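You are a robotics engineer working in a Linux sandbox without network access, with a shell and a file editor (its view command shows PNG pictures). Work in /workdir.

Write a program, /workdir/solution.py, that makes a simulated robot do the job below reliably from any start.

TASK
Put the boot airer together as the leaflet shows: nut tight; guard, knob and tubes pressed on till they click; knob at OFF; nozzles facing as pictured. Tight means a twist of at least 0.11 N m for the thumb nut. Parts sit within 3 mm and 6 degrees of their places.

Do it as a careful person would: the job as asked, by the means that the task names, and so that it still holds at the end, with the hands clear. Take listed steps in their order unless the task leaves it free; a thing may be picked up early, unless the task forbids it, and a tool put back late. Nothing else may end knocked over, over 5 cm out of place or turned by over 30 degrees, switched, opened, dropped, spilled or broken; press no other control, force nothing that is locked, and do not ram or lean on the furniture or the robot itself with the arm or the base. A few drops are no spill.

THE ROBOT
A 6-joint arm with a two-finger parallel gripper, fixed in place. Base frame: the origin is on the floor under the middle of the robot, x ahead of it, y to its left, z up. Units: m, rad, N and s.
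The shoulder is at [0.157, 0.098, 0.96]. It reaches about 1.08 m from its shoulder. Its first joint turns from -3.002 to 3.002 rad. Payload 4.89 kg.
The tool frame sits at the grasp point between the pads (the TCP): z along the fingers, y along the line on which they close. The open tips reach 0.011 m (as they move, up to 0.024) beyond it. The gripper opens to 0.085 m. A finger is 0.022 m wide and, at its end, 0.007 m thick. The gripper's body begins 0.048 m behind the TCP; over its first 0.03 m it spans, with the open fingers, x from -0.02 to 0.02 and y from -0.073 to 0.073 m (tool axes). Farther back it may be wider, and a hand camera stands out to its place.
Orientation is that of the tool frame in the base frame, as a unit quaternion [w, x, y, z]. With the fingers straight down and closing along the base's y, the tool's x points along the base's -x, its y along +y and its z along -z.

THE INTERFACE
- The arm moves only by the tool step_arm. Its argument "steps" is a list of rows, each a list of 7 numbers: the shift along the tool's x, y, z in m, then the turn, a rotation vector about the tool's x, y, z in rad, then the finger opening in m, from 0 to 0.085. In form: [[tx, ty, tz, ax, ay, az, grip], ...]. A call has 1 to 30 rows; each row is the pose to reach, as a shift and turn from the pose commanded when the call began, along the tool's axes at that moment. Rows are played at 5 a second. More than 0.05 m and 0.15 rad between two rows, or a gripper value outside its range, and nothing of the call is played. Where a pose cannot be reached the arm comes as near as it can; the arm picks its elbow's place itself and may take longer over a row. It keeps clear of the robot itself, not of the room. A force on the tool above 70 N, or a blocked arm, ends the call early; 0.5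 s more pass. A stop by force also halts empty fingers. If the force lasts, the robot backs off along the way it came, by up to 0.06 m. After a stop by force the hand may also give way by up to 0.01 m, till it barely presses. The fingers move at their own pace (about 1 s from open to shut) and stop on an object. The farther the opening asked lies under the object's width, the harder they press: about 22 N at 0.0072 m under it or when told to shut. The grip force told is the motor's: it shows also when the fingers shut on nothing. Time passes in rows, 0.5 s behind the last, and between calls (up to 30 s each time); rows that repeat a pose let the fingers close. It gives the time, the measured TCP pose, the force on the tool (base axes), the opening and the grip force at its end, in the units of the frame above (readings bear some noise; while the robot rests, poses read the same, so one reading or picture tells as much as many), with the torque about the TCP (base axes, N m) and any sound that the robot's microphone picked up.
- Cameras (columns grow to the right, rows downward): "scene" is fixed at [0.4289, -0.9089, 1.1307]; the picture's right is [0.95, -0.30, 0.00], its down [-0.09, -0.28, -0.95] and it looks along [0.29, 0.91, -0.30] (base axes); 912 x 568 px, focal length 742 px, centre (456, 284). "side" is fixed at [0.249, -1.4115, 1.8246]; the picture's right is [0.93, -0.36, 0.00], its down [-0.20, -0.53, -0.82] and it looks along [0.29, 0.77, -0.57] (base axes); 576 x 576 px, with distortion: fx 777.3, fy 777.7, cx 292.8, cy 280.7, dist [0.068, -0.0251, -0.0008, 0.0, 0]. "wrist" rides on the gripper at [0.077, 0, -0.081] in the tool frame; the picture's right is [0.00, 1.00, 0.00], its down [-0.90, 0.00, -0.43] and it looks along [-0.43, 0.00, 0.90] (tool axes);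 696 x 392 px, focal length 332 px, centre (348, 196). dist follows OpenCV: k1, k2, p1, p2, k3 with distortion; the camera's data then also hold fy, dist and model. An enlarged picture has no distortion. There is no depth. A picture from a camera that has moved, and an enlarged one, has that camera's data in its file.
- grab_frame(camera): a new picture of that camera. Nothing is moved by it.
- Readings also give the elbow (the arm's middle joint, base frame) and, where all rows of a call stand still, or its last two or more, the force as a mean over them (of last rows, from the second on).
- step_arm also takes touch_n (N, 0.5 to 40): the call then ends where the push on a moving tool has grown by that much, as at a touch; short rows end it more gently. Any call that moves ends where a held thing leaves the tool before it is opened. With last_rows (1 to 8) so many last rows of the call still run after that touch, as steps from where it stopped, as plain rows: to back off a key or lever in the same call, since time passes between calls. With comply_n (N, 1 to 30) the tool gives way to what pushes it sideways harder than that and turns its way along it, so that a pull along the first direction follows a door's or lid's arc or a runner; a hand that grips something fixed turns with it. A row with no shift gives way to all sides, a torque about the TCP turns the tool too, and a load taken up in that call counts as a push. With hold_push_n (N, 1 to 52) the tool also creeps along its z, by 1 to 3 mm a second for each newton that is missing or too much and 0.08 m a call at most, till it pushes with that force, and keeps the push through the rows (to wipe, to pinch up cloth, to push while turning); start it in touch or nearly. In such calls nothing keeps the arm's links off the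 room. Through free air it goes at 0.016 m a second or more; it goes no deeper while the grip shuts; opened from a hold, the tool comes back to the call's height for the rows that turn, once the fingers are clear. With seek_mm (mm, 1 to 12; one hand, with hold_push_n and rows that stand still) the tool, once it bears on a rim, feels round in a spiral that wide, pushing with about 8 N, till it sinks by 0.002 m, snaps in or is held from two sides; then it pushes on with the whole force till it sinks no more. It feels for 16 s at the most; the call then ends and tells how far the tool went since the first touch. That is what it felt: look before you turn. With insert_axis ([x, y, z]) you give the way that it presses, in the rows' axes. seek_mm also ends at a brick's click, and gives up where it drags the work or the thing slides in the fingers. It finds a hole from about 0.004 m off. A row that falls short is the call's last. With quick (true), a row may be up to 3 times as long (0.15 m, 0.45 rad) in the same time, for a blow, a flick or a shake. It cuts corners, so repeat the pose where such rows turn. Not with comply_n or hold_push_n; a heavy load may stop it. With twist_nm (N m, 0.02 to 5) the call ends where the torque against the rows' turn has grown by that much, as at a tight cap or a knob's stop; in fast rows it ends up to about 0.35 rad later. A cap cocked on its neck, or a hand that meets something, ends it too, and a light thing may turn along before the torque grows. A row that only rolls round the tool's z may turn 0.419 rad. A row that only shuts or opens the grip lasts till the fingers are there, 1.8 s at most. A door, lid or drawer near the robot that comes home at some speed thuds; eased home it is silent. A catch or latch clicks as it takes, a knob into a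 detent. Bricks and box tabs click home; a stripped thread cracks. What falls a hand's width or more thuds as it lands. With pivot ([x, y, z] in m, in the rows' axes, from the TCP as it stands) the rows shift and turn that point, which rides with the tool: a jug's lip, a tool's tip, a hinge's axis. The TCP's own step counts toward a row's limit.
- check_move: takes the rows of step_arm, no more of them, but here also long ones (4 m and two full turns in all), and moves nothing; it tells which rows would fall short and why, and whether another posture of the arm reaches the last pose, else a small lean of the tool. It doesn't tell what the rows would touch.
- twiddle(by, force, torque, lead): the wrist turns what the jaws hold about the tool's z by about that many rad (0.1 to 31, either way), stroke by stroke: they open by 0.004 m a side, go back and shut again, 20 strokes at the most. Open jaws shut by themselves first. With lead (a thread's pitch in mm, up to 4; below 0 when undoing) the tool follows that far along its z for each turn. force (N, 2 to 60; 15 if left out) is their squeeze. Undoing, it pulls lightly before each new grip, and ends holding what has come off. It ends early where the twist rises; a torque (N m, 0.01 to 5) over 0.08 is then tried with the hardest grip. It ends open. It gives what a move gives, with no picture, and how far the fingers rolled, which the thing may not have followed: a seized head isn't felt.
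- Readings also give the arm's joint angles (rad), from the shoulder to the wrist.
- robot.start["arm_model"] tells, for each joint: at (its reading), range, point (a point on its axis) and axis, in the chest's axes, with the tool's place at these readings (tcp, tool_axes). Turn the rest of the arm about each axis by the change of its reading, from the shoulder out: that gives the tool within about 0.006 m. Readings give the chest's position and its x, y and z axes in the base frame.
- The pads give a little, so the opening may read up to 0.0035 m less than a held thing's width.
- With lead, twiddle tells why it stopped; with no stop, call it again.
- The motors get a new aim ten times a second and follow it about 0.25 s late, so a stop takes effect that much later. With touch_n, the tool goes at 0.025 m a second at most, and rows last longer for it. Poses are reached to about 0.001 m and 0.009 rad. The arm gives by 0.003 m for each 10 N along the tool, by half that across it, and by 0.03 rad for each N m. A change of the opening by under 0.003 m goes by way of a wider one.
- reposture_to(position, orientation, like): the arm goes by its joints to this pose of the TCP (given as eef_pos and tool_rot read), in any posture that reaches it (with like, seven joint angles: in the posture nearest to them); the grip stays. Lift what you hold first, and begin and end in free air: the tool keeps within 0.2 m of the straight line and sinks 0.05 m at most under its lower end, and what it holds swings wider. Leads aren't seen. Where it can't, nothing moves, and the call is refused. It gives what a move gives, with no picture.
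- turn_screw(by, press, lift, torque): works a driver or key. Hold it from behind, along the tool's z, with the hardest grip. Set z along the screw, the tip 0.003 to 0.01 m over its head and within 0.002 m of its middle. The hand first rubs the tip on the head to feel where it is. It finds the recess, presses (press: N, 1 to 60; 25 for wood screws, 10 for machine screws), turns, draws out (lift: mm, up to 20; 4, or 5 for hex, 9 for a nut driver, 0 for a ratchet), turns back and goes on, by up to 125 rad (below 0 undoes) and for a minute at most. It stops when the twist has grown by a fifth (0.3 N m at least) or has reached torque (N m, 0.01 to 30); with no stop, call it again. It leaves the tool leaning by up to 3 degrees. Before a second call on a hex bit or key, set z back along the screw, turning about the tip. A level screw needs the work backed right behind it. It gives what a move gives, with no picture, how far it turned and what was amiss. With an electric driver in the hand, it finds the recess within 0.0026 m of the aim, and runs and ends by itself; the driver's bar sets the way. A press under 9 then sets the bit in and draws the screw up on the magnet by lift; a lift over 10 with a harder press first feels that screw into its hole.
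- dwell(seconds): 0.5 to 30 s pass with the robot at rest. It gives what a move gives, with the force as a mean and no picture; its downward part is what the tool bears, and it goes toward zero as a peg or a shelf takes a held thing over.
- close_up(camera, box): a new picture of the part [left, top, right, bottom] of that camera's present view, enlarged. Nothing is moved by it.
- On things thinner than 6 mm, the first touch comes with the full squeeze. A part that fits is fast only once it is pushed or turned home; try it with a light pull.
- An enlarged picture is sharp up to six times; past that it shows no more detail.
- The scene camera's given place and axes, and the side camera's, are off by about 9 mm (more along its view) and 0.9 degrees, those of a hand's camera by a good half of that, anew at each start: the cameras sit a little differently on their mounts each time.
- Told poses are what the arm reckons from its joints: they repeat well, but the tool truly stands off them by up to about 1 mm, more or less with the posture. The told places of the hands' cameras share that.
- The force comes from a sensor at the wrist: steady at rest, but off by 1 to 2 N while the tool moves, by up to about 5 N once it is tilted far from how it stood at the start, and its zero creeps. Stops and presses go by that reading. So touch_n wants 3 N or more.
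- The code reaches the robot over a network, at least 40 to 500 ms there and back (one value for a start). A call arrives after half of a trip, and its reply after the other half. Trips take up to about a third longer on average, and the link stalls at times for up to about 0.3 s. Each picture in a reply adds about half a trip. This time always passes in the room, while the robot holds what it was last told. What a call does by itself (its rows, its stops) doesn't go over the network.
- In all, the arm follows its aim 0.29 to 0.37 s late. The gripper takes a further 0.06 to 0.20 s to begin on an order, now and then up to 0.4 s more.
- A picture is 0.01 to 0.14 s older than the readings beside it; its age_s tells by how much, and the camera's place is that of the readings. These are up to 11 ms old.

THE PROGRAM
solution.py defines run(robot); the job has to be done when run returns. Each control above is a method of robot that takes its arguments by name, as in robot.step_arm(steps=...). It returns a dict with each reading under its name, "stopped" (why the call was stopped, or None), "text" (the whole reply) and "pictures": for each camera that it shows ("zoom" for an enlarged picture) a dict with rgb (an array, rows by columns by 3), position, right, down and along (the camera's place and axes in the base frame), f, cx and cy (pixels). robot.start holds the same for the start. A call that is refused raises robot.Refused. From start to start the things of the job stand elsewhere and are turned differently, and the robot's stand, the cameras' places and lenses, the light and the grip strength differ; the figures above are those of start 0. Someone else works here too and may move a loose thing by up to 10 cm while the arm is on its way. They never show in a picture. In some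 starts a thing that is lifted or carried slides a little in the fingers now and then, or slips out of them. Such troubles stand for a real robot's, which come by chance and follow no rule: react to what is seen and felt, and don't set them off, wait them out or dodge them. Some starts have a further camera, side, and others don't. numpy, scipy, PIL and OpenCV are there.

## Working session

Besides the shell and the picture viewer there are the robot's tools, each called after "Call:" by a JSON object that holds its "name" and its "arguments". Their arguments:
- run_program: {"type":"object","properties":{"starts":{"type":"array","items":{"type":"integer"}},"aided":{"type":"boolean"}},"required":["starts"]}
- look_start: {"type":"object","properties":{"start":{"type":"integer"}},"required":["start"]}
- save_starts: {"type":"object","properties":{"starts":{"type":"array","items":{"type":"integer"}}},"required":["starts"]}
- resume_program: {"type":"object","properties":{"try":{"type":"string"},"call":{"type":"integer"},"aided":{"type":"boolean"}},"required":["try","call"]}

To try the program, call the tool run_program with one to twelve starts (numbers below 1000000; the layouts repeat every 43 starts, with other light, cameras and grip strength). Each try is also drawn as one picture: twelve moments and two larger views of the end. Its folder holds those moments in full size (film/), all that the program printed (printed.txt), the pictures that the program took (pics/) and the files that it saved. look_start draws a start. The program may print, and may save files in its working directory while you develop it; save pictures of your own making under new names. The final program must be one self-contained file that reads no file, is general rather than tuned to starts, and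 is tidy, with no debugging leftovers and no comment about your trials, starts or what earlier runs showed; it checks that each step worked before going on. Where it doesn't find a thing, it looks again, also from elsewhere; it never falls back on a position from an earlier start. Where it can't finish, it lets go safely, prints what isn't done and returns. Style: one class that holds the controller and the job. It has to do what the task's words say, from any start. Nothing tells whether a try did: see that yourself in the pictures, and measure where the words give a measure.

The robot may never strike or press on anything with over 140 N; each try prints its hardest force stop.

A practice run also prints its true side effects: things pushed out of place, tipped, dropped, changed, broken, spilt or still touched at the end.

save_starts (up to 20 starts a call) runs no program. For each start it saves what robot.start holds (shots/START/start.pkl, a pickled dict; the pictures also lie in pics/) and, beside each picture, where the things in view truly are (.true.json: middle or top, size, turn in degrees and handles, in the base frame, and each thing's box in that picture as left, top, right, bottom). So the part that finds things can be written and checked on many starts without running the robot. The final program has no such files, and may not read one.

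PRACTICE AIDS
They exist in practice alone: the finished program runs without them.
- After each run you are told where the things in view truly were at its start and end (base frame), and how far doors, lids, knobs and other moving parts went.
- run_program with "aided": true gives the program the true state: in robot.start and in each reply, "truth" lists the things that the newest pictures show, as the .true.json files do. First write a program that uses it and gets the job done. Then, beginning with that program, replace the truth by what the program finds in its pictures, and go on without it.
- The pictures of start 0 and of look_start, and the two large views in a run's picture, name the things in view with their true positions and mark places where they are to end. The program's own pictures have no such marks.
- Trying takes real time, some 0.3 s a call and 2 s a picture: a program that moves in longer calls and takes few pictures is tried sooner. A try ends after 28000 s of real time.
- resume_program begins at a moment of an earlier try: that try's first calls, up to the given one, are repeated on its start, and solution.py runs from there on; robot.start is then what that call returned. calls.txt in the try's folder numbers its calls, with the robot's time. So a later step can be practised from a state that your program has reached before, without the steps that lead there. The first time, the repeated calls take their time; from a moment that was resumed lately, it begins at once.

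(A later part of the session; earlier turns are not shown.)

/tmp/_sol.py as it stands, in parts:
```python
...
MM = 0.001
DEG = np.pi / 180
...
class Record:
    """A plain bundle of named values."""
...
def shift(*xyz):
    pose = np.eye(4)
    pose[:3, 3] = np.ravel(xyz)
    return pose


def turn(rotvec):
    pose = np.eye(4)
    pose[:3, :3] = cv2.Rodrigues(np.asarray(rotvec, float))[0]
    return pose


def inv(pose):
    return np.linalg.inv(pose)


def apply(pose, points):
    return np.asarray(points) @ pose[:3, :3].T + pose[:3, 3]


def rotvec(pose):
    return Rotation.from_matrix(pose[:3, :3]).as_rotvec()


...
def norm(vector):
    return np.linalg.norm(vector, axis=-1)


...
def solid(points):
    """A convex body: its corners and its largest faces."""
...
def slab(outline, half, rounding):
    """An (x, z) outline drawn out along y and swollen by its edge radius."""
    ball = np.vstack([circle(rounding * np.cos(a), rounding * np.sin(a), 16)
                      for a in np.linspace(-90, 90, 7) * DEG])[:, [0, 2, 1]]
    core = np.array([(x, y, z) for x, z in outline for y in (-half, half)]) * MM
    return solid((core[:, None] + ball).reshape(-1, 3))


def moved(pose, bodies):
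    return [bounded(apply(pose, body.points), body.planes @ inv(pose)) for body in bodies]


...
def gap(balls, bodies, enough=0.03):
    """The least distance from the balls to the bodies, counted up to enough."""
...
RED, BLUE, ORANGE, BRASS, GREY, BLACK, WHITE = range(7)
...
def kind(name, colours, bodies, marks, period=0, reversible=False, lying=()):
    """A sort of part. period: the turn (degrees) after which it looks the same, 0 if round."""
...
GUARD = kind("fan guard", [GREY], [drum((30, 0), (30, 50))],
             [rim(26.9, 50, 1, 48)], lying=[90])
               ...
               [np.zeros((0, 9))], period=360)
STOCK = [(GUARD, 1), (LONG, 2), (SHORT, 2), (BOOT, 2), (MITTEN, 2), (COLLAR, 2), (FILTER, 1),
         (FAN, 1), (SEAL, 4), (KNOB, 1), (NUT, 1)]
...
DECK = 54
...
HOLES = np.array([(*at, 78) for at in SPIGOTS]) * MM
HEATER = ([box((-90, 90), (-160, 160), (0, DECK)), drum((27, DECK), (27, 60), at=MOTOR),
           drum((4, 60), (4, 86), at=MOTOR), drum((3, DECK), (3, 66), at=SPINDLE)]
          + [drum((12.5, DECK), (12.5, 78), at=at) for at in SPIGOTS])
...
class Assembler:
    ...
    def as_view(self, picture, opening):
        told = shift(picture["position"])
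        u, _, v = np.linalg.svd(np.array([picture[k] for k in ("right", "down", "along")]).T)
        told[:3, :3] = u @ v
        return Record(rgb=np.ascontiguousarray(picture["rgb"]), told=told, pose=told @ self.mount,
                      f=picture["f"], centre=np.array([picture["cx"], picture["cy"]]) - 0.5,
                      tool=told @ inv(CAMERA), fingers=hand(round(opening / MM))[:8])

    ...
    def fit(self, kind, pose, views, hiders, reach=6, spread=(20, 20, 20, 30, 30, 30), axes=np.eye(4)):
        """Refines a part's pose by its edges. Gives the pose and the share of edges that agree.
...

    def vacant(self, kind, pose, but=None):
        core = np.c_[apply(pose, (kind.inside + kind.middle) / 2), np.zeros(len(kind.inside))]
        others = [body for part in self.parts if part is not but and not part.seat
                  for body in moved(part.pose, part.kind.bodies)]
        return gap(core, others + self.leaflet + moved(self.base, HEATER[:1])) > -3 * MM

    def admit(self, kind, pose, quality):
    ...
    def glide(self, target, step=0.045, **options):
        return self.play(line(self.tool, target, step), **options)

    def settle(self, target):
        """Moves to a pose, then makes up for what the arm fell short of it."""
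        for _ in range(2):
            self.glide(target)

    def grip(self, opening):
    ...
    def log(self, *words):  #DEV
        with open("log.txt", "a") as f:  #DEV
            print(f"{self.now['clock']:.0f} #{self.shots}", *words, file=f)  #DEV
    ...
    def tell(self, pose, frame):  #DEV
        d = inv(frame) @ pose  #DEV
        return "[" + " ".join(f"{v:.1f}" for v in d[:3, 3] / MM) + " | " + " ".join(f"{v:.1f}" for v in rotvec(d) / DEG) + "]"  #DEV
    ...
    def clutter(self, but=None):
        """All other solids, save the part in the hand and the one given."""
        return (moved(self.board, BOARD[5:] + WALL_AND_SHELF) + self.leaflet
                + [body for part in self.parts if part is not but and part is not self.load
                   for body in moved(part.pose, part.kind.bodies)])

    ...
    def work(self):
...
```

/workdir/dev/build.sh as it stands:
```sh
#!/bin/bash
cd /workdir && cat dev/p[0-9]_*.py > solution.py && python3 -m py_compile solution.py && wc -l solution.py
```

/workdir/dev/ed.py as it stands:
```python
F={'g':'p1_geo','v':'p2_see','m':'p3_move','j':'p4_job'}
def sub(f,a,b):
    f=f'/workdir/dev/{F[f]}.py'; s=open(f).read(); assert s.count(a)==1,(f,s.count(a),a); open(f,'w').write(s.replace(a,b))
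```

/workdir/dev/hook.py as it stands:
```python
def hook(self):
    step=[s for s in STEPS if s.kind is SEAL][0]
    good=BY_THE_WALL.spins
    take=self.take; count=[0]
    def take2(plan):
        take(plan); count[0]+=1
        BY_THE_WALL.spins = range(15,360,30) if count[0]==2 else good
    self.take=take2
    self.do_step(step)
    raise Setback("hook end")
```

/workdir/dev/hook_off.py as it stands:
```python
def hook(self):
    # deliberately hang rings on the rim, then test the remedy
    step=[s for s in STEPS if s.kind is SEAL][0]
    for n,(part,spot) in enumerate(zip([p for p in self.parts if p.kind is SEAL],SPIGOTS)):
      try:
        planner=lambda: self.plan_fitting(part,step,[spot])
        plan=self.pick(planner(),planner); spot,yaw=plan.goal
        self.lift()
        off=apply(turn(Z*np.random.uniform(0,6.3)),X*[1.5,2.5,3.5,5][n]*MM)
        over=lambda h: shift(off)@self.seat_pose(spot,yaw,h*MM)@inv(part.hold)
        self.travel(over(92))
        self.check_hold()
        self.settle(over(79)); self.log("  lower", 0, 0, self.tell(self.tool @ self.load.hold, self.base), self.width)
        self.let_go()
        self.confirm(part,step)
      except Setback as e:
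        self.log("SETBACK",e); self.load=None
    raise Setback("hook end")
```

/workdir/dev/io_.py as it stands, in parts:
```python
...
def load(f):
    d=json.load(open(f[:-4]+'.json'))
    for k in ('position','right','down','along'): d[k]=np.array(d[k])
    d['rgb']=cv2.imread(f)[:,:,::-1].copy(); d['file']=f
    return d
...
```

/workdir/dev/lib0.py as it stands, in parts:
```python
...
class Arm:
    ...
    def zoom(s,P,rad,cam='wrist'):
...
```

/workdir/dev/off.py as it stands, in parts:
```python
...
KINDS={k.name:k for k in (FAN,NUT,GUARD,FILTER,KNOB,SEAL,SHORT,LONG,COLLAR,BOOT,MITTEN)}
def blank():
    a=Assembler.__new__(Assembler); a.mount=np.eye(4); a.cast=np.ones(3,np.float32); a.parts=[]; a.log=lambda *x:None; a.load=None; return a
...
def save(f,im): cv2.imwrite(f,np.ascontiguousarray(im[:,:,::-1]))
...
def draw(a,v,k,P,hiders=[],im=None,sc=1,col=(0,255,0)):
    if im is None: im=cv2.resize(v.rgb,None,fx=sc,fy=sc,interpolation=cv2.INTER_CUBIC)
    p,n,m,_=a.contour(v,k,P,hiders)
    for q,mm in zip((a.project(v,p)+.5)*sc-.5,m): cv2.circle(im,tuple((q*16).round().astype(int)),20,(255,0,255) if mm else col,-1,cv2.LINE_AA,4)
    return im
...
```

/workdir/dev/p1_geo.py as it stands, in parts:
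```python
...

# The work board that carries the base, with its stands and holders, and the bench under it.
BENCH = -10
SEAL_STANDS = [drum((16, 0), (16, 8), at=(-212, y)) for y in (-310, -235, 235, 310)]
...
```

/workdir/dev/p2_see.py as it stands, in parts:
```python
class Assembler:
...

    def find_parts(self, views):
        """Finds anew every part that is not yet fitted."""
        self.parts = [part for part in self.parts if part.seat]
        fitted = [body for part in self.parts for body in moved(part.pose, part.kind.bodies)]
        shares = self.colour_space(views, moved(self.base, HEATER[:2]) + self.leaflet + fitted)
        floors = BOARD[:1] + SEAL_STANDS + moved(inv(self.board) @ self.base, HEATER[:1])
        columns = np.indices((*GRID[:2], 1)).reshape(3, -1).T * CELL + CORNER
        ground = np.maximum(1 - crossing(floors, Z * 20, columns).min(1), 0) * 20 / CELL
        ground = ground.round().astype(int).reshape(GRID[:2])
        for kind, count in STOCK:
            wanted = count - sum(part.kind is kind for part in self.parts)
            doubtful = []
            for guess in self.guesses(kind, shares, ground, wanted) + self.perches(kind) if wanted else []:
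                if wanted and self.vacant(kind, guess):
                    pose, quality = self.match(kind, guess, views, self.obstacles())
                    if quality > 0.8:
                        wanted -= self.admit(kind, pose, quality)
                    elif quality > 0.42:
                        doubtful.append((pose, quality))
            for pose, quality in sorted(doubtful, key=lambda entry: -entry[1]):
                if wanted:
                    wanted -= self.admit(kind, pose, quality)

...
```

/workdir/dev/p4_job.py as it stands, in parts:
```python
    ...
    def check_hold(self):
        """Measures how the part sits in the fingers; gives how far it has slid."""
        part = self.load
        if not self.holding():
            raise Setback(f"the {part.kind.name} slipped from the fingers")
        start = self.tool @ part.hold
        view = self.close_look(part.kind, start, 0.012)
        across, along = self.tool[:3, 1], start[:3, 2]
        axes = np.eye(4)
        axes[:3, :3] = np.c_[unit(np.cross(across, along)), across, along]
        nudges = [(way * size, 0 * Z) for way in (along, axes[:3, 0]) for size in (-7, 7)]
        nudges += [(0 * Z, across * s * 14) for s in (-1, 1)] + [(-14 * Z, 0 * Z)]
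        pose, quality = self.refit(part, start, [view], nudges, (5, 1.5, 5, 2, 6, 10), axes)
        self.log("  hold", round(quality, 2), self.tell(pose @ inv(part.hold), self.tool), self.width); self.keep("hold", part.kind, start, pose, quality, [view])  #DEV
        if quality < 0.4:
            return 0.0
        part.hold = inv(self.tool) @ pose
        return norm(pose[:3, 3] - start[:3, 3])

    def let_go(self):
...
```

```bash
cd /workdir; export OMP_NUM_THREADS=1; cat > /tmp/e.py <<'EOF'
exec(open('/workdir/dev/ed.py').read())
sub('v','''    def vacant(self, kind, pose, but=None):
        core = np.c_[apply(pose, (kind.inside + kind.middle) / 2), np.zeros(len(kind.inside))]
        others = [body for part in self.parts if part is not but and not part.seat
                  for body in moved(part.pose, part.kind.bodies)]
        return gap(core, others + self.leaflet + moved(self.base, HEATER[:1])) > -3 * MM
''','''    def vacant(self, kind, pose):
        """Tells whether a part could be at a pose without being inside something known."""
        core = np.c_[apply(pose, (kind.inside + kind.middle) / 2), np.zeros(len(kind.inside))]
        loose = [part for part in self.parts if not part.seat]
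        others = [body for part in loose for body in moved(part.pose, part.kind.bodies)]
        return (gap(core, others + self.leaflet + moved(self.base, HEATER[:1])) > -3 * MM
                and all(norm(apply(part.pose, part.kind.middle) - apply(pose, kind.middle)) > 0.012 for part in loose))
''')
sub('m','''        for _ in range(2):
            self.glide(target)
''','''        if not self.glide(target, touch_n=8):
            self.glide(target)
''')
sub('g','''STOCK = [(GUARD''','''CASING = kind("heater base", [WHITE], [slab(list(product((-85, 85), (5, 49))), 155, 5)], [np.zeros((0, 9))], period=180)
STOCK = [(GUARD''')
EOF
python3 /tmp/e.py; cat dev/io_.py; cat > dev/t_base.py <<'EOF'
exec(open('/workdir/dev/off.py').read())
import re
def fits(run):
    F=[]
    with open(f'/workdir/runs/{run}/fits.pkl','rb') as f:
        while True:
            try: F.append(pickle.load(f))
            except EOFError: return F
def scene(run):
    fs=sorted(glob.glob(f'/workdir/runs/{run}/pics/*zoom.png'),key=lambda f:int(f.split('/')[-1].split('_')[0]))
    F=fits(run); r=F[0]; a=blank()
    for k in 'base board mount cast white'.split(): setattr(a,k,r[k])
    a.leaflet=[solid(p) for p in r['leaflet']]
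    ends=sorted({int(m) for m in re.findall(r'#(\d+) found',open(f'/workdir/runs/{run}/log.txt').read())})
    def views(e): return [a.as_view(load(f),.085) for f in fs[e-10:e]]
    def parts(e):
        r=([x for x in F if x['views'][-1]>e] or F[-1:])[0]
        return [Record(kind=KINDS[n],pose=p,seat=s) for n,p,s in r['parts']]
    return a,ends,views,parts
if __name__=='__main__':
  for run in sys.argv[1:]:
    a,ends,views,parts=scene(run)
    for e in ends[:5]:
        a.parts=parts(e); V=views(e); t=time.time()
        p,q=a.fit(CASING,a.base,V,a.clutter(),6,(5,5,.1,.1,.1,3))
        print(run,e,round(q,2),a.tell(p,a.base),round(rotvec(inv(a.base)@p)[2]/DEG,2),f'{time.time()-t:.1f}s')
  save('/tmp/m.png',np.vstack([np.hstack([draw(a,V[i],CASING,p,a.clutter()) for i in r]) for r in ((2,3),(7,8))]))
EOF
python3 dev/t_base.py 018_start1 018_start8 018_start17 013_start14 018_start12
```

```text
import json,glob,numpy as np,cv2,re
def load(f):
    d=json.load(open(f[:-4]+'.json'))
    for k in ('position','right','down','along'): d[k]=np.array(d[k])
    d['rgb']=cv2.imread(f)[:,:,::-1].copy(); d['file']=f
    return d
def pics(run,pat='*zoom'): return [load(f) for f in sorted(glob.glob(f'/workdir/runs/{run}/pics/{pat}.png'),key=lambda f:int(f.split('/')[-1].split('_')[0]))]
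def truth(i):
    T={}
    for f in glob.glob(f'/workdir/shots/{i}/pics/*.true.json'):
        for t in json.load(open(f))['things']: T[(t['name'],tuple(t['centre']))]=t
    return list(T.values())
018_start1 16 0.55 [-0.3 1.1 -0.2 | -0.0 0.2 -0.0] -0.03 0.4s
018_start1 31 0.55 [-0.3 -0.1 -0.3 | -0.0 0.2 -0.0] -0.03 0.4s
018_start1 92 0.55 [-0.2 -0.3 -0.3 | -0.1 0.1 -0.1] -0.1 0.4s
018_start1 125 0.52 [0.2 -0.3 -0.3 | -0.1 0.0 -0.1] -0.08 0.4s
018_start1 203 0.54 [0.3 0.4 -0.3 | 0.1 0.1 -0.1] -0.12 0.4s
018_start8 16 0.49 [-0.2 0.1 -0.3 | -0.0 0.1 0.0] 0.01 0.4s
018_start8 38 0.51 [-0.3 -0.1 -0.3 | -0.0 0.1 -0.0] -0.02 0.4s
018_start8 51 0.51 [-0.4 0.3 -0.2 | -0.0 0.1 0.0] 0.01 0.4s
018_start8 64 0.55 [-0.3 -0.2 -0.3 | -0.0 0.1 -0.0] -0.03 0.5s
018_start8 88 0.55 [-0.3 0.7 -0.2 | -0.0 0.1 -0.0] -0.0 0.3s
018_start17 16 0.55 [-0.4 -0.1 -0.3 | 0.0 0.3 0.0] 0.01 0.4s
018_start17 41 0.55 [-0.2 0.8 -0.3 | -0.0 0.1 0.0] 0.02 0.4s
018_start17 54 0.54 [-0.3 0.2 -0.3 | 0.0 0.2 0.0] 0.03 0.3s
018_start17 67 0.52 [-0.2 0.7 -0.2 | 0.1 0.2 0.1] 0.07 0.3s
018_start17 88 0.42 [-0.5 -0.2 -0.2 | -0.0 0.0 0.0] 0.04 0.4s
013_start14 16 0.55 [-0.5 0.1 -0.3 | 0.0 0.2 -0.0] -0.02 0.4s
013_start14 65 0.55 [-0.6 0.1 -0.3 | -0.0 0.1 -0.0] -0.03 0.3s
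013_start14 117 0.53 [-0.4 -0.3 -0.3 | -0.1 0.2 -0.0] -0.02 0.3s
013_start14 129 0.5 [-0.4 0.3 -0.3 | 0.0 0.2 0.0] 0.0 0.3s
013_start14 160 0.54 [-0.2 -0.2 -0.3 | -0.0 0.2 0.0] 0.03 0.4s
018_start12 16 0.55 [-0.4 0.1 -0.2 | -0.0 0.1 -0.0] -0.02 0.3s
018_start12 44 0.55 [-0.5 -0.1 -0.2 | -0.0 0.1 -0.0] -0.02 0.3s
018_start12 87 0.54 [-0.4 -0.1 -0.2 | -0.0 0.1 0.0] 0.01 0.3s
018_start12 226 0.54 [-0.2 0.1 -0.2 | 0.0 0.1 0.0] 0.0 0.3s
```

View /tmp/m.png

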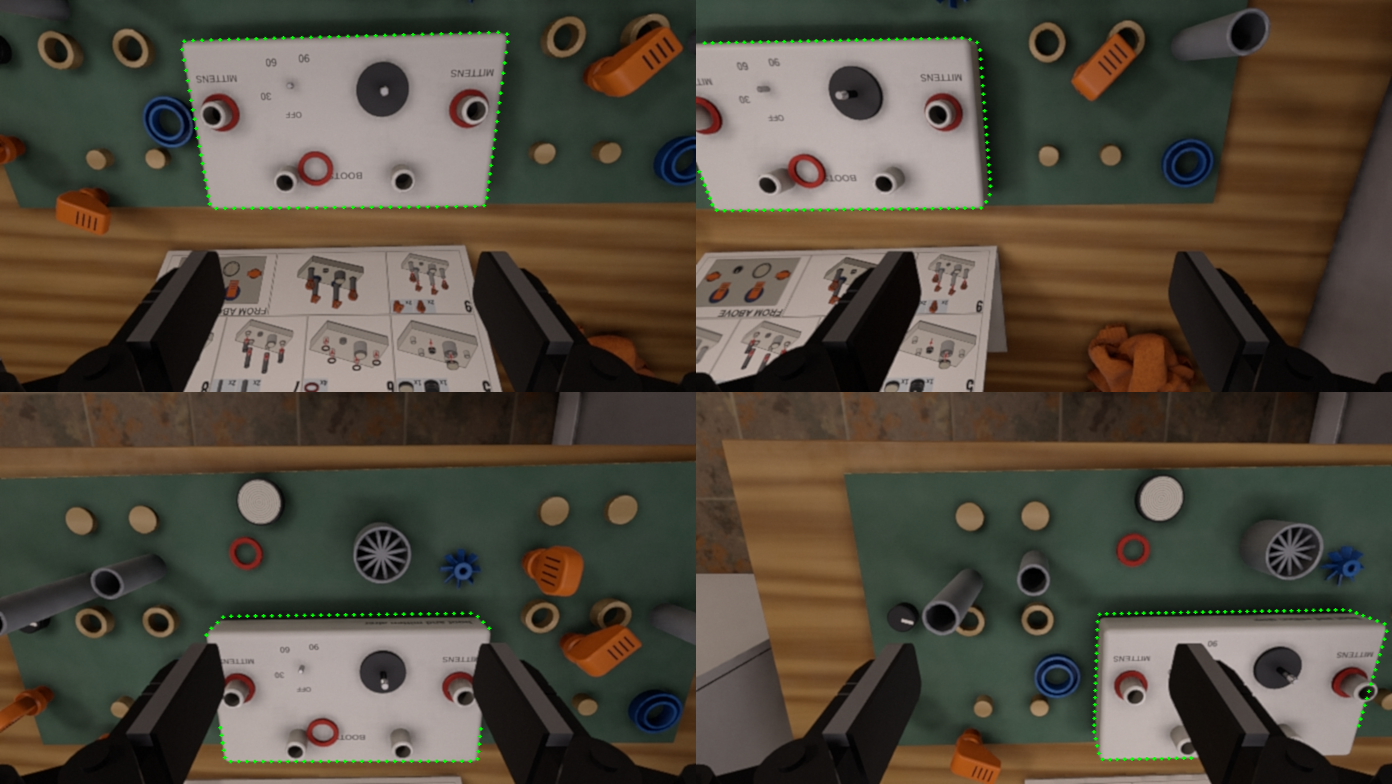

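```bash
cd /workdir; export OMP_NUM_THREADS=1; cat > /tmp/t.py <<'EOF'
__name__='x'; exec(open('/workdir/dev/t_base.py').read())
S=[]
for run in '018_start1 018_start8 018_start17 018_start12'.split():
    a,ends,views,parts=scene(run)
    for e in ends[:3]: a.parts=parts(e); S.append((a,views(e),a.clutter()))
for hx,hy,r,z0 in [(90,160,5,0),(90,159,5,0),(90,160,8,0),(90,160,8,4),(90,160,6,4),(90,160,5,4),(90,160,4,4),(90,160,10,4),(89,159,5,4)]:
    K=kind("b",[WHITE],[slab(list(product((r-hx,hx-r),(z0+r,54-r))),hy-r,r)],[np.zeros((0,9))],period=180)
    R=[]
    for a,V,H in S:
        p,q=a.fit(K,a.base,V,H,6,(5,5,.1,.1,.1,3)); d=inv(a.base)@p; R.append([q,*d[:2,3]/MM,rotvec(d)[2]/DEG])
    print(hx,hy,r,z0,np.mean(R,0),np.std(R,0))
EOF
python3 /tmp/t.py; grep -o "#[0-9]* found" runs/013_start14/log.txt | uniq | tr '\n' ' '
```

```text
90 160 5 0 [ 0.5363 -0.3136  0.1428 -0.0107] [0.0205 0.0809 0.3961 0.0333]
90 159 5 0 [ 0.5602 -0.3397  0.0473 -0.0134] [0.0211 0.0885 0.2468 0.0277]
90 160 8 0 [ 0.5609  0.1217  0.0145 -0.0395] [0.0215 0.0782 0.1999 0.0467]
90 160 8 4 [ 0.5739  0.1101  0.0566 -0.0423] [0.0194 0.0691 0.1869 0.0451]
90 160 6 4 [ 0.5626 -0.16    0.0693 -0.0202] [0.0184 0.078  0.2075 0.0332]
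90 160 5 4 [ 0.542  -0.3185  0.2294 -0.0141] [0.016  0.0765 0.358  0.0332]
90 160 4 4 [ 0.5037 -0.497   0.6852  0.0013] [0.0228 0.0774 0.625  0.0379]
90 160 10 4 [ 0.5104  0.4145  0.5342 -0.1   ] [0.0377 0.0946 0.301  0.0819]
89 159 5 4 [ 0.5692 -0.4654 -0.0111 -0.0803] [0.0172 0.0997 0.1935 0.0483]
#16 found #65 found #117 found #129 found #160 found #174 found #186 found #217 found #229 found #247 found #259 found 
```

```bash
cd /workdir; export OMP_NUM_THREADS=1; cat > /tmp/e.py <<'EOF'
exec(open('/workdir/dev/ed.py').read())
sub('g','''[slab(list(product((-85, 85), (5, 49))), 155, 5)], [np.zeros((0, 9))], period=180)''','''[slab(list(product((-82, 82), (12, DECK - 8))), 152, 8)],
              [np.zeros((0, 9))], period=180)''')
sub('v','''    def find_parts(self, views):
        """Finds anew every part that is not yet fitted."""
        self.parts = [part for part in self.parts if part.seat]
''','''    def follow_base(self, views):
        """Measures the base anew; if it has been pushed, all that is fitted to it has gone along."""
        pose = self.base
        for reach in (20, 5):
            pose, quality = self.fit(CASING, pose, views, self.clutter(), reach, (20, 20, 0.1, 0.1, 0.1, 5))
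        change = inv(self.base) @ pose
        change = shift(*change[:2, 3], 0) @ turn(Z * rotvec(change)[2])
        self.log("base", round(quality, 2), self.tell(change, np.eye(4)))  #DEV
        if quality > 0.33 and norm(apply(change, HOLES) - HOLES).max() > MM:
            for part in self.parts:
                part.pose = self.base @ change @ inv(self.base) @ part.pose
            self.base = self.base @ change

    def find_parts(self, views):
        """Finds anew every part that is not yet fitted."""
        self.parts = [part for part in self.parts if part.seat]
        if self.doubt:
            self.follow_base(views)
''')
sub('j','''        if quality < 0.4:
            return 0.0
        part.hold = inv(self.tool) @ pose
        return norm(pose[:3, 3] - start[:3, 3])
''','''        slid = norm(apply(pose, part.kind.points) - apply(start, part.kind.points)).max()
        if quality < (0.4 if slid < 2 * MM else 0.58):
            return 0.0
        part.hold = inv(self.tool) @ pose
        return slid
''')
EOF
python3 /tmp/e.py; bash dev/build.sh; cat > /tmp/t.py <<'EOF'
__name__='x'; exec(open('/workdir/dev/t_base.py').read())
for run,sel in [('013_start14',slice(4,None))]:
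    a,ends,views,parts=scene(run); a.log=lambda *w: print('  ',*w) if w[0]=='base' or 'seal' in w[1] else None
    for e in ends[sel]:
        a.parts=[p for p in parts(e) if p.seat]; a.follow_base(views(e))
for run,sel in [('018_start1',slice(1,3)),('018_start2',slice(1,2)),('018_start8',slice(1,2)),('018_start12',slice(1,2)),('018_start4',slice(1,3)),('013_start8',slice(1,4)),('013_start5',slice(1,3))]:
    a,ends,views,parts=scene(run); a.log=lambda *w: print('  ',*w) if w[0]=='base' or 'seal' in w[1] else None; a.doubt=1
    for e in ends[sel]:
        print(run,e); a.parts=parts(e); a.find_parts(views(e)); print('  ',len(a.parts))
EOF
python3 /tmp/t.py; grep -h " hold " runs/013_start*/log.txt | awk '{print $4}' | sort -n | head -30 | tr '\n' ' '
```

```text
1585 solution.py
0.42 0.44 0.52 0.53 0.62 0.63 0.63 0.63 0.64 0.64 0.64 0.64 0.64 0.64 0.65 0.65 0.65 0.65 0.66 0.66 0.66 0.66 0.67 0.67 0.67 0.67 0.67 0.68 0.68 0.68 Traceback (most recent call last):
  File "/tmp/t.py", line 1, in <module>
    __name__='x'; exec(open('/workdir/dev/t_base.py').read())
                  ~~~~^^^^^^^^^^^^^^^^^^^^^^^^^^^^^^^^^^^^^^^
  File "<string>", line 1, in <module>
  File "<string>", line 4, in <module>
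  File "/tmp/_sol.py", line 251, in <module>
    CASING = kind("heater base", [WHITE], [slab(list(product((-82, 82), (12, DECK - 8))), 152, 8)],
                                                                             ^^^^
NameError: name 'DECK' is not defined
```

```bash
cd /workdir; export OMP_NUM_THREADS=1; python3 - <<'EOF'
exec(open('/workdir/dev/ed.py').read())
c='''CASING = kind("heater base", [WHITE], [slab(list(product((-82, 82), (12, DECK - 8))), 152, 8)],
              [np.zeros((0, 9))], period=180)
'''
sub('g',c,'')
sub('g','''
# The work board that''',c+'''
# The work board that''')
EOF
bash dev/build.sh; python3 /tmp/t.py
```

```text
1585 solution.py
   base 0.57 [0.3 0.0 0.0 | 0.0 0.0 0.0]
   base 0.58 [-3.5 -0.0 0.0 | 0.0 0.0 -1.4]
   base 0.56 [-0.1 -0.1 0.0 | 0.0 0.0 -0.0]
   base 0.57 [0.2 0.3 0.0 | 0.0 0.0 -0.0]
   base 0.58 [0.1 -0.0 0.0 | 0.0 0.0 0.0]
   base 0.57 [0.0 0.0 0.0 | 0.0 0.0 -0.0]
   base 0.57 [0.0 -0.1 0.0 | 0.0 0.0 0.0]
018_start1 31
   base 0.58 [0.1 -0.1 0.0 | 0.0 0.0 -0.0]
   found seal ring 0.9 [-212.0 310.3 7.7 | 0.1 -2.0 -0.0]
   found seal ring 0.86 [-211.8 -310.5 7.8 | 0.2 -0.6 -0.0]
   found seal ring 0.85 [-211.8 -235.4 7.5 | -0.9 -1.4 0.0]
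   found seal ring 0.72 [-29.0 -93.7 53.2 | 1.0 1.8 0.0]
   19
018_start1 92
   base 0.59 [0.2 -0.2 0.0 | 0.0 0.0 -0.1]
   found seal ring 0.86 [-211.8 -310.4 8.3 | 1.5 -0.6 -0.0]
   found seal ring 0.87 [-211.0 -235.1 7.9 | -1.0 -1.1 -0.0]
   found seal ring 0.65 [-21.4 -118.3 71.4 | -41.2 -3.2 1.9]
   found seal ring 0.63 [-30.0 -89.3 52.9 | 1.9 1.5 -0.0]
   19
018_start2 44
   base 0.55 [0.2 -0.2 0.0 | 0.0 0.0 -0.0]
   found seal ring 0.89 [-212.1 -309.9 7.9 | -0.1 0.9 0.0]
   found seal ring 0.74 [40.8 -32.1 53.9 | -0.0 2.4 0.0]
   19
018_start8 38
   base 0.55 [0.1 0.1 0.0 | 0.0 0.0 -0.1]
   found seal ring 0.84 [-211.9 310.0 8.6 | -0.7 -0.4 -0.0]
   found seal ring 0.63 [-10.5 106.3 66.7 | 48.1 9.2 73.5]
   19
018_start12 44
   base 0.57 [-0.0 0.0 0.0 | 0.0 0.0 -0.0]
   found seal ring 0.84 [-212.1 -235.3 8.3 | 0.6 -1.0 -0.0]
   found seal ring 0.65 [41.0 -32.4 53.6 | -0.7 4.6 0.0]
   19
018_start4 41
   base 0.52 [0.1 -0.2 0.0 | 0.0 0.0 -0.0]
   found seal ring 0.86 [-211.9 234.8 8.1 | 0.4 1.9 -0.0]
   found seal ring 0.7 [40.9 -31.8 53.7 | -0.2 2.8 0.0]
   19
018_start4 54
   base 0.49 [0.3 -0.2 0.0 | 0.0 0.0 -0.0]
   found seal ring 0.86 [-212.2 235.2 7.9 | 0.2 2.0 -0.0]
   found seal ring 0.7 [40.8 -32.1 53.7 | 0.4 2.5 0.0]
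   19
013_start8 28
   base 0.56 [0.2 0.3 0.0 | 0.0 0.0 -0.1]
   found seal ring 0.85 [-211.9 235.0 8.5 | 0.1 -0.1 -0.0]
   found seal ring 0.83 [-212.0 -309.9 8.4 | 1.3 0.1 -0.0]
   found seal ring 0.84 [-211.9 -234.9 8.4 | 1.2 -0.5 -0.0]
   found seal ring 0.85 [-211.9 309.9 8.7 | -0.8 -0.9 0.0]
   19
013_start8 78
   base 0.58 [-0.2 0.4 0.0 | 0.0 0.0 -0.1]
   found seal ring 0.63 [17.6 214.1 19.9 | 86.7 23.3 23.9]
   19
013_start8 88
   base 0.52 [-0.0 0.1 0.0 | 0.0 0.0 -0.1]
   found seal ring 0.69 [17.5 213.9 19.5 | 87.0 23.7 22.8]
   19
013_start5 68
   base 0.56 [-0.3 -0.2 0.0 | 0.0 0.0 -0.0]
   found seal ring 0.87 [-211.7 -235.1 7.5 | -1.2 -2.4 -0.0]
   found seal ring 0.87 [-211.9 309.8 8.2 | 0.4 -1.2 -0.0]
   found seal ring 0.88 [-211.9 234.7 8.5 | -0.5 0.3 0.0]
   found seal ring 0.73 [-20.3 -132.5 70.5 | 56.5 1.9 1.1]
   19
013_start5 100
   base 0.57 [-0.2 -0.1 0.0 | 0.0 0.0 -0.0]
   found seal ring 0.88 [-211.9 -235.3 7.7 | 0.7 0.8 -0.0]
   found seal ring 0.86 [-212.1 309.8 8.2 | -0.6 -1.2 -0.0]
   found seal ring 0.83 [-23.3 -157.2 55.0 | 25.9 3.1 0.2]
   found seal ring 0.48 [-212.7 312.0 20.8 | -68.5 -7.6 23.4]
   19
```

```bash
cd /workdir; ls dev/hook.py; bash dev/build.sh
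```

```text
dev/hook.py
1585 solution.py
```

Call:
{"name": "run_program", "arguments": {"starts": [1,2,14,4,11,12,8,17]}}

```text
start 1: the program ran to its end; ended at 322 s after 185 calls; force stops 0; side effects: none; picture: runs/019_start1/film.png
truly, at the start (base frame, m): heater base middle [0.624, 0.045, 0.793], turned -89.0 degrees; fan wheel middle [0.42, 0.214, 0.759], turned 102.0 degrees; air filter middle [0.43, -0.067, 0.758], turned -84.0 degrees; seal ring middle [0.407, 0.351, 0.761], turned -89.0 degrees; boot nozzle middle [0.572, 0.489, 0.779], turned 73.0 degrees; drip collar middle [0.62, 0.321, 0.758], turned 125.0 degrees; seal ring middle [0.417, -0.269, 0.761], turned -89.0 degrees; boot nozzle middle [0.396, -0.14, 0.779], turned 86.0 degrees; drip collar middle [0.497, -0.17, 0.758], turned 121.0 degrees; seal ring middle [0.408, 0.276, 0.761], turned -89.0 degrees; mitten nozzle middle [0.589, 0.238, 0.789], turned -174.0 degrees; seal ring middle [0.416, -0.194, 0.761], turned -89.0 degrees; mitten nozzle middle [0.552, -0.343, 0.789], turned -44.0 degrees; thumb nut middle [0.609, 0.418, 0.755], turned -68.0 degrees; fan guard middle [0.378, 0.028, 0.775], turned 67.0 degrees; timer knob middle [0.355, -0.066, 0.755], turned -144.0 degrees
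truly, at the end (base frame, m): heater base middle [0.624, 0.045, 0.793], turned -89.0 degrees; fan wheel middle [0.42, 0.214, 0.759], turned 102.0 degrees; air filter middle [0.43, -0.067, 0.758], turned -84.0 degrees; seal ring middle [0.601, 0.172, 0.807], turned -118.0 degrees; boot nozzle middle [0.572, 0.489, 0.779], turned 73.0 degrees; drip collar middle [0.62, 0.321, 0.758], turned 125.0 degrees; seal ring middle [0.673, 0.107, 0.807], turned -89.0 degrees; boot nozzle middle [0.396, -0.14, 0.779], turned 86.0 degrees; drip collar middle [0.497, -0.17, 0.758], turned 121.0 degrees; seal ring middle [0.606, -0.084, 0.807], turned 2.0 degrees; mitten nozzle middle [0.589, 0.238, 0.789], turned -174.0 degrees; seal ring middle [0.674, -0.016, 0.807], turned 91.0 degrees; mitten nozzle middle [0.552, -0.343, 0.789], turned -44.0 degrees; thumb nut middle [0.609, 0.418, 0.755], turned -68.0 degrees; fan guard middle [0.378, 0.028, 0.775], turned 67.0 degrees; timer knob middle [0.355, -0.066, 0.755], turned -144.0 degrees
Trying again: the seal ring clung to a finger.
Stopped: hook end.
Not fitted: 1 fan wheel, 1 thumb nut, 1 fan guard, 1 timer knob, 1 air filter, 2 short tube, 2 long tube, 2 drip collar, 2 mitten nozzle, 2 boot nozzle.

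start 2: the program ran to its end; ended at 337 s after 163 calls; force stops 0; side effects: none; picture: runs/019_start2/film.png
truly, at the start (base frame, m): heater base middle [0.625, -0.015, 0.793], turned -90.0 degrees; fan wheel middle [0.591, 0.202, 0.759], turned 43.0 degrees; air filter middle [0.367, 0.034, 0.758], turned 23.0 degrees; seal ring middle [0.413, 0.295, 0.761], turned -90.0 degrees; boot nozzle middle [0.391, 0.419, 0.779], turned -175.0 degrees; drip collar middle [0.509, 0.465, 0.748], turned 164.0 degrees; seal ring middle [0.413, -0.325, 0.761], turned -90.0 degrees; boot nozzle middle [0.452, -0.085, 0.779], turned -86.0 degrees; drip collar middle [0.506, -0.436, 0.758], turned -45.0 degrees; seal ring middle [0.413, 0.22, 0.761], turned -90.0 degrees; mitten nozzle middle [0.799, 0.279, 0.755], turned 67.0 degrees; seal ring middle [0.413, -0.25, 0.761], turned -90.0 degrees; mitten nozzle middle [0.414, -0.176, 0.789], turned 109.0 degrees; thumb nut middle [0.583, 0.275, 0.755], turned 33.0 degrees; fan guard middle [0.457, 0.122, 0.775], turned -172.0 degrees; timer knob middle [0.375, -0.03, 0.759], turned 93.0 degrees
truly, at the end (base frame, m): heater base middle [0.625, -0.015, 0.793], turned -90.0 degrees; fan wheel middle [0.591, 0.202, 0.759], turned 43.0 degrees; air filter middle [0.367, 0.034, 0.758], turned 23.0 degrees; seal ring middle [0.675, -0.077, 0.807], turned -35.0 degrees; boot nozzle middle [0.391, 0.419, 0.779], turned -175.0 degrees; drip collar middle [0.509, 0.465, 0.748], turned 164.0 degrees; seal ring middle [0.675, 0.047, 0.807], turned -59.0 degrees; boot nozzle middle [0.452, -0.085, 0.779], turned -86.0 degrees; drip collar middle [0.506, -0.436, 0.758], turned -45.0 degrees; seal ring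 middle [0.605, 0.113, 0.807], turned -91.0 degrees; mitten nozzle middle [0.799, 0.279, 0.755], turned 67.0 degrees; seal ring middle [0.604, -0.143, 0.807], turned -151.0 degrees; mitten nozzle middle [0.414, -0.176, 0.789], turned 109.0 degrees; thumb nut middle [0.583, 0.275, 0.755], turned 33.0 degrees; fan guard middle [0.457, 0.122, 0.775], turned -172.0 degrees; timer knob middle [0.375, -0.03, 0.759], turned 93.0 degrees
Trying again: the seal ring clung to a finger.
Stopped: hook end.
Not fitted: 1 fan wheel, 1 thumb nut, 1 fan guard, 1 timer knob, 1 air filter, 2 short tube, 2 long tube, 2 drip collar, 2 mitten nozzle, 2 boot nozzle.

start 14: the program ran to its end; ended at 297 s after 143 calls; force stops 0; side effects: none; picture: runs/019_start14/film.png
truly, at the start (base frame, m): heater base middle [0.675, 0.085, 0.793], turned -90.0 degrees; fan wheel middle [0.528, 0.22, 0.759], turned -90.0 degrees; air filter middle [0.525, 0.03, 0.758], turned 100.0 degrees; seal ring middle [0.463, 0.395, 0.761], turned -90.0 degrees; boot nozzle middle [0.722, 0.416, 0.779], turned 4.0 degrees; drip collar middle [0.578, 0.519, 0.758], turned 81.0 degrees; seal ring middle [0.463, -0.225, 0.761], turned -90.0 degrees; boot nozzle middle [0.7, -0.148, 0.779], turned 81.0 degrees; drip collar middle [0.528, -0.372, 0.756], turned -104.0 degrees; seal ring middle [0.463, 0.32, 0.761], turned -90.0 degrees; mitten nozzle middle [0.495, 0.472, 0.789], turned 168.0 degrees; seal ring middle [0.463, -0.15, 0.761], turned -90.0 degrees; mitten nozzle middle [0.462, 0.042, 0.789], turned -87.0 degrees; thumb nut middle [0.532, -0.07, 0.755], turned 66.0 degrees; fan guard middle [0.458, 0.117, 0.775], turned 171.0 degrees; timer knob middle [0.548, -0.253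, 0.759], turned -34.0 degrees
truly, at the end (base frame, m): heater base middle [0.675, 0.085, 0.793], turned -90.0 degrees; fan wheel middle [0.528, 0.22, 0.759], turned -90.0 degrees; air filter middle [0.525, 0.03, 0.758], turned 100.0 degrees; seal ring middle [0.655, -0.043, 0.807], turned -120.0 degrees; boot nozzle middle [0.722, 0.416, 0.779], turned 4.0 degrees; drip collar middle [0.578, 0.519, 0.758], turned 81.0 degrees; seal ring middle [0.724, 0.024, 0.807], turned -121.0 degrees; boot nozzle middle [0.7, -0.148, 0.779], turned 81.0 degrees; drip collar middle [0.528, -0.372, 0.756], turned -104.0 degrees; seal ring middle [0.654, 0.213, 0.807], turned -89.0 degrees; mitten nozzle middle [0.495, 0.472, 0.789], turned 168.0 degrees; seal ring middle [0.725, 0.147, 0.807], turned -149.0 degrees; mitten nozzle middle [0.462, 0.042, 0.789], turned -88.0 degrees; thumb nut middle [0.532, -0.07, 0.755], turned 66.0 degrees; fan guard middle [0.458, 0.117, 0.775], turned 171.0 degrees; timer knob middle [0.548, -0.253, 0.759], turned -34.0 degrees
Trying again: the seal ring clung to a finger.
Stopped: hook end.
Not fitted: 1 fan wheel, 1 thumb nut, 1 fan guard, 1 timer knob, 1 air filter, 2 short tube, 2 long tube, 2 drip collar, 2 mitten nozzle, 2 boot nozzle.

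start 4: the program ran to its end; ended at 298 s after 143 calls; force stops 0; side effects: none; picture: runs/019_start4/film.png
truly, at the start (base frame, m): heater base middle [0.734, 0.107, 0.793], turned -90.0 degrees; fan wheel middle [0.558, 0.045, 0.759], turned -169.0 degrees; air filter middle [0.479, 0.033, 0.758], turned -66.0 degrees; seal ring middle [0.52, 0.415, 0.761], turned -90.0 degrees; boot nozzle middle [0.668, 0.451, 0.779], turned -18.0 degrees; drip collar middle [0.536, 0.577, 0.754], turned 55.0 degrees; seal ring middle [0.525, -0.205, 0.761], turned -90.0 degrees; boot nozzle middle [0.664, -0.226, 0.779], turned -113.0 degrees; drip collar middle [0.548, -0.31, 0.758], turned -166.0 degrees; seal ring middle [0.52, 0.34, 0.761], turned -90.0 degrees; mitten nozzle middle [0.485, 0.465, 0.789], turned 0.0 degrees; seal ring middle [0.524, -0.13, 0.761], turned -90.0 degrees; mitten nozzle middle [0.755, -0.102, 0.789], turned 90.0 degrees; thumb nut middle [0.486, 0.285, 0.755], turned 88.0 degrees; fan guard middle [0.49, 0.179, 0.775], turned 20.0 degrees; timer knob middle [0.566, 0.118, 0.759], turned 67.0 degrees
truly, at the end (base frame, m): heater base middle [0.734, 0.107, 0.793], turned -90.0 degrees; fan wheel middle [0.558, 0.045, 0.759], turned -169.0 degrees; air filter middle [0.479, 0.033, 0.758], turned -66.0 degrees; seal ring middle [0.714, -0.021, 0.807], turned -60.0 degrees; boot nozzle middle [0.668, 0.451, 0.779], turned -18.0 degrees; drip collar middle [0.536, 0.577, 0.754], turned 55.0 degrees; seal ring middle [0.785, 0.045, 0.807], turned -90.0 degrees; boot nozzle middle [0.664, -0.226, 0.779], turned -113.0 degrees; drip collar middle [0.548, -0.31, 0.758], turned -166.0 degrees; seal ring middle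 [0.783, 0.169, 0.807], turned -149.0 degrees; mitten nozzle middle [0.485, 0.465, 0.789], turned 0.0 degrees; seal ring middle [0.713, 0.235, 0.807], turned -89.0 degrees; mitten nozzle middle [0.755, -0.102, 0.789], turned 90.0 degrees; thumb nut middle [0.486, 0.285, 0.755], turned 88.0 degrees; fan guard middle [0.49, 0.179, 0.775], turned 20.0 degrees; timer knob middle [0.566, 0.117, 0.759], turned 67.0 degrees
Trying again: the seal ring clung to a finger.
Stopped: hook end.
Not fitted: 1 fan wheel, 1 thumb nut, 1 fan guard, 1 timer knob, 1 air filter, 2 short tube, 2 long tube, 2 drip collar, 2 mitten nozzle, 2 boot nozzle.

start 11: the program ran to its end; ended at 253 s after 142 calls; force stops 0; side effects: none; picture: runs/019_start11/film.png
truly, at the start (base frame, m): heater base middle [0.686, 0.039, 0.793], turned -90.0 degrees; fan wheel middle [0.54, 0.175, 0.759], turned -90.0 degrees; air filter middle [0.47, 0.02, 0.758], turned 102.0 degrees; seal ring middle [0.476, 0.35, 0.761], turned -90.0 degrees; boot nozzle middle [0.729, 0.424, 0.779], turned 34.0 degrees; drip collar middle [0.482, 0.466, 0.758], turned -73.0 degrees; seal ring middle [0.473, -0.27, 0.761], turned -90.0 degrees; boot nozzle middle [0.824, -0.253, 0.769], turned 132.0 degrees; drip collar middle [0.43, -0.343, 0.758], turned -102.0 degrees; seal ring middle [0.475, 0.275, 0.761], turned -90.0 degrees; mitten nozzle middle [0.589, 0.331, 0.789], turned -113.0 degrees; seal ring middle [0.474, -0.195, 0.761], turned -90.0 degrees; mitten nozzle middle [0.639, -0.275, 0.789], turned -169.0 degrees; thumb nut middle [0.553, 0.258, 0.755], turned -149.0 degrees; fan guard middle [0.546, 0.045, 0.775], turned 89.0 degrees; timer knob middle [0.432, 0.092,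 0.759], turned 27.0 degrees
truly, at the end (base frame, m): heater base middle [0.686, 0.039, 0.793], turned -90.0 degrees; fan wheel middle [0.54, 0.175, 0.759], turned -90.0 degrees; air filter middle [0.47, 0.02, 0.758], turned 102.0 degrees; seal ring middle [0.736, -0.023, 0.807], turned -119.0 degrees; boot nozzle middle [0.729, 0.424, 0.779], turned 34.0 degrees; drip collar middle [0.482, 0.466, 0.758], turned -73.0 degrees; seal ring middle [0.736, 0.102, 0.807], turned -59.0 degrees; boot nozzle middle [0.824, -0.253, 0.769], turned 132.0 degrees; drip collar middle [0.43, -0.343, 0.758], turned -102.0 degrees; seal ring middle [0.667, 0.168, 0.807], turned -90.0 degrees; mitten nozzle middle [0.589, 0.331, 0.789], turned -113.0 degrees; seal ring middle [0.666, -0.089, 0.807], turned -91.0 degrees; mitten nozzle middle [0.639, -0.275, 0.789], turned -169.0 degrees; thumb nut middle [0.553, 0.258, 0.755], turned -149.0 degrees; fan guard middle [0.546, 0.045, 0.775], turned 89.0 degrees; timer knob middle [0.432, 0.092, 0.759], turned 27.0 degrees
Trying again: the seal ring clung to a finger.
Stopped: hook end.
Not fitted: 1 fan wheel, 1 thumb nut, 1 fan guard, 1 timer knob, 1 air filter, 2 short tube, 2 long tube, 2 drip collar, 2 mitten nozzle, 2 boot nozzle.

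start 12: the program ran to its end; ended at 272 s after 142 calls; force stops 0; side effects: none; picture: runs/019_start12/film.png
truly, at the start (base frame, m): heater base middle [0.776, 0.032, 0.793], turned -89.0 degrees; fan wheel middle [0.627, 0.164, 0.759], turned -89.0 degrees; air filter middle [0.549, -0.067, 0.758], turned 169.0 degrees; seal ring middle [0.558, 0.338, 0.761], turned -89.0 degrees; boot nozzle middle [0.711, 0.322, 0.779], turned -133.0 degrees; drip collar middle [0.818, 0.437, 0.758], turned 18.0 degrees; seal ring middle [0.571, -0.282, 0.761], turned -89.0 degrees; boot nozzle middle [0.879, -0.284, 0.779], turned 158.0 degrees; drip collar middle [0.775, -0.179, 0.758], turned 101.0 degrees; seal ring middle [0.56, 0.263, 0.761], turned -89.0 degrees; mitten nozzle middle [0.618, 0.25, 0.789], turned -4.0 degrees; seal ring middle [0.569, -0.207, 0.761], turned -89.0 degrees; mitten nozzle middle [0.806, -0.389, 0.789], turned 128.0 degrees; thumb nut middle [0.529, 0.444, 0.755], turned 1.0 degrees; fan guard middle [0.603, 0.068, 0.775], turned 12.0 degrees; timer knob middle [0.693, -0.37, 0.759], turned -15.0 degrees
truly, at the end (base frame, m): heater base middle [0.776, 0.032, 0.793], turned -89.0 degrees; fan wheel middle [0.627, 0.164, 0.759], turned -89.0 degrees; air filter middle [0.549, -0.067, 0.758], turned 169.0 degrees; seal ring middle [0.754, 0.16, 0.807], turned -89.0 degrees; boot nozzle middle [0.711, 0.322, 0.779], turned -133.0 degrees; drip collar middle [0.818, 0.437, 0.758], turned 18.0 degrees; seal ring middle [0.76, -0.096, 0.807], turned -118.0 degrees; boot nozzle middle [0.879, -0.284, 0.779], turned 158.0 degrees; drip collar middle [0.775, -0.179, 0.758], turned 101.0 degrees; seal ring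 middle [0.828, -0.028, 0.807], turned -119.0 degrees; mitten nozzle middle [0.618, 0.25, 0.789], turned -4.0 degrees; seal ring middle [0.825, 0.096, 0.807], turned -119.0 degrees; mitten nozzle middle [0.806, -0.389, 0.789], turned 128.0 degrees; thumb nut middle [0.529, 0.444, 0.755], turned 1.0 degrees; fan guard middle [0.603, 0.068, 0.775], turned 12.0 degrees; timer knob middle [0.693, -0.371, 0.759], turned -15.0 degrees
Trying again: the seal ring clung to a finger.
Stopped: hook end.
Not fitted: 1 fan wheel, 1 thumb nut, 1 fan guard, 1 timer knob, 1 air filter, 2 short tube, 2 long tube, 2 drip collar, 2 mitten nozzle, 2 boot nozzle.

start 8: the program ran to its end; ended at 274 s after 163 calls; force stops 0; side effects: none; picture: runs/019_start8/film.png
truly, at the start (base frame, m): heater base middle [0.826, 0.195, 0.793], turned -91.0 degrees; fan wheel middle [0.681, 0.332, 0.759], turned -91.0 degrees; air filter middle [0.688, 0.201, 0.758], turned -66.0 degrees; seal ring middle [0.618, 0.508, 0.761], turned -91.0 degrees; boot nozzle middle [0.877, 0.589, 0.779], turned -105.0 degrees; drip collar middle [0.646, 0.684, 0.748], turned 47.0 degrees; seal ring middle [0.61, -0.112, 0.761], turned -91.0 degrees; boot nozzle middle [0.675, -0.002, 0.779], turned 170.0 degrees; drip collar middle [0.692, -0.194, 0.758], turned -177.0 degrees; seal ring middle [0.617, 0.433, 0.761], turned -91.0 degrees; mitten nozzle middle [0.811, 0.446, 0.789], turned -36.0 degrees; seal ring middle [0.611, -0.037, 0.761], turned -91.0 degrees; mitten nozzle middle [0.793, -0.226, 0.789], turned -19.0 degrees; thumb nut middle [0.605, 0.373, 0.755], turned 83.0 degrees; fan guard middle [0.57, 0.274, 0.775], turned -60.0 degrees; timer knob middle [0.912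, -0.051, 0.759], turned 109.0 degrees
truly, at the end (base frame, m): heater base middle [0.826, 0.195, 0.793], turned -91.0 degrees; fan wheel middle [0.681, 0.332, 0.759], turned -91.0 degrees; air filter middle [0.688, 0.201, 0.758], turned -66.0 degrees; seal ring middle [0.875, 0.132, 0.807], turned -61.0 degrees; boot nozzle middle [0.877, 0.589, 0.779], turned -105.0 degrees; drip collar middle [0.646, 0.684, 0.748], turned 47.0 degrees; seal ring middle [0.804, 0.068, 0.807], turned -91.0 degrees; boot nozzle middle [0.675, -0.002, 0.779], turned 170.0 degrees; drip collar middle [0.692, -0.194, 0.758], turned -177.0 degrees; seal ring middle [0.877, 0.257, 0.807], turned -91.0 degrees; mitten nozzle middle [0.811, 0.446, 0.789], turned -36.0 degrees; seal ring middle [0.807, 0.324, 0.807], turned -92.0 degrees; mitten nozzle middle [0.793, -0.226, 0.789], turned -19.0 degrees; thumb nut middle [0.605, 0.373, 0.755], turned 83.0 degrees; fan guard middle [0.57, 0.274, 0.775], turned -60.0 degrees; timer knob middle [0.912, -0.051, 0.759], turned 109.0 degrees
Trying again: the seal ring clung to a finger.
Stopped: hook end.
Not fitted: 1 fan wheel, 1 thumb nut, 1 fan guard, 1 timer knob, 1 air filter, 2 short tube, 2 long tube, 2 drip collar, 2 mitten nozzle, 2 boot nozzle.

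start 17: the program ran to its end; ended at 215 s after 122 calls; force stops 0; side effects: none; picture: runs/019_start17/film.png
truly, at the start (base frame, m): heater base middle [0.675, 0.085, 0.793], turned -90.0 degrees; fan wheel middle [0.481, 0.225, 0.759], turned 175.0 degrees; air filter middle [0.435, 0.006, 0.758], turned -149.0 degrees; seal ring middle [0.463, 0.395, 0.761], turned -90.0 degrees; boot nozzle middle [0.668, 0.379, 0.779], turned -20.0 degrees; drip collar middle [0.436, 0.47, 0.758], turned -126.0 degrees; seal ring middle [0.463, -0.225, 0.761], turned -90.0 degrees; boot nozzle middle [0.642, -0.194, 0.779], turned 92.0 degrees; drip collar middle [0.544, -0.332, 0.758], turned 14.0 degrees; seal ring middle [0.463, 0.32, 0.761], turned -90.0 degrees; mitten nozzle middle [0.758, 0.312, 0.789], turned 51.0 degrees; seal ring middle [0.463, -0.15, 0.761], turned -90.0 degrees; mitten nozzle middle [0.71, -0.294, 0.789], turned 54.0 degrees; thumb nut middle [0.416, 0.119, 0.755], turned 142.0 degrees; fan guard middle [0.515, 0.108, 0.775], turned 121.0 degrees; timer knob middle [0.437, -0.281, 0.759], turned -125.0 degrees
truly, at the end (base frame, m): heater base middle [0.675, 0.085, 0.793], turned -90.0 degrees; fan wheel middle [0.481, 0.225, 0.759], turned 175.0 degrees; air filter middle [0.435, 0.006, 0.758], turned -149.0 degrees; seal ring middle [0.726, 0.148, 0.807], turned -89.0 degrees; boot nozzle middle [0.668, 0.379, 0.779], turned -20.0 degrees; drip collar middle [0.436, 0.47, 0.758], turned -126.0 degrees; seal ring middle [0.726, 0.024, 0.807], turned -120.0 degrees; boot nozzle middle [0.642, -0.194, 0.779], turned 92.0 degrees; drip collar middle [0.544, -0.332, 0.758], turned 14.0 degrees; seal ring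 middle [0.655, -0.042, 0.807], turned -149.0 degrees; mitten nozzle middle [0.758, 0.312, 0.789], turned 51.0 degrees; seal ring middle [0.656, 0.213, 0.807], turned -91.0 degrees; mitten nozzle middle [0.71, -0.294, 0.789], turned 54.0 degrees; thumb nut middle [0.416, 0.119, 0.755], turned 142.0 degrees; fan guard middle [0.515, 0.108, 0.775], turned 121.0 degrees; timer knob middle [0.437, -0.281, 0.759], turned -125.0 degrees
Stopped: hook end.
Not fitted: 1 fan wheel, 1 thumb nut, 1 fan guard, 1 timer knob, 1 air filter, 2 short tube, 2 long tube, 2 drip collar, 2 mitten nozzle, 2 boot nozzle.
```

```bash
cd /workdir; mv dev/hook.py dev/hook_phase.py; ls dev/hook*; bash dev/build.sh; mkdir -p dev/v3; cp dev/p?_*.py dev/v3/
```

```text
dev/hook_off.py
dev/hook_phase.py
1585 solution.py
```

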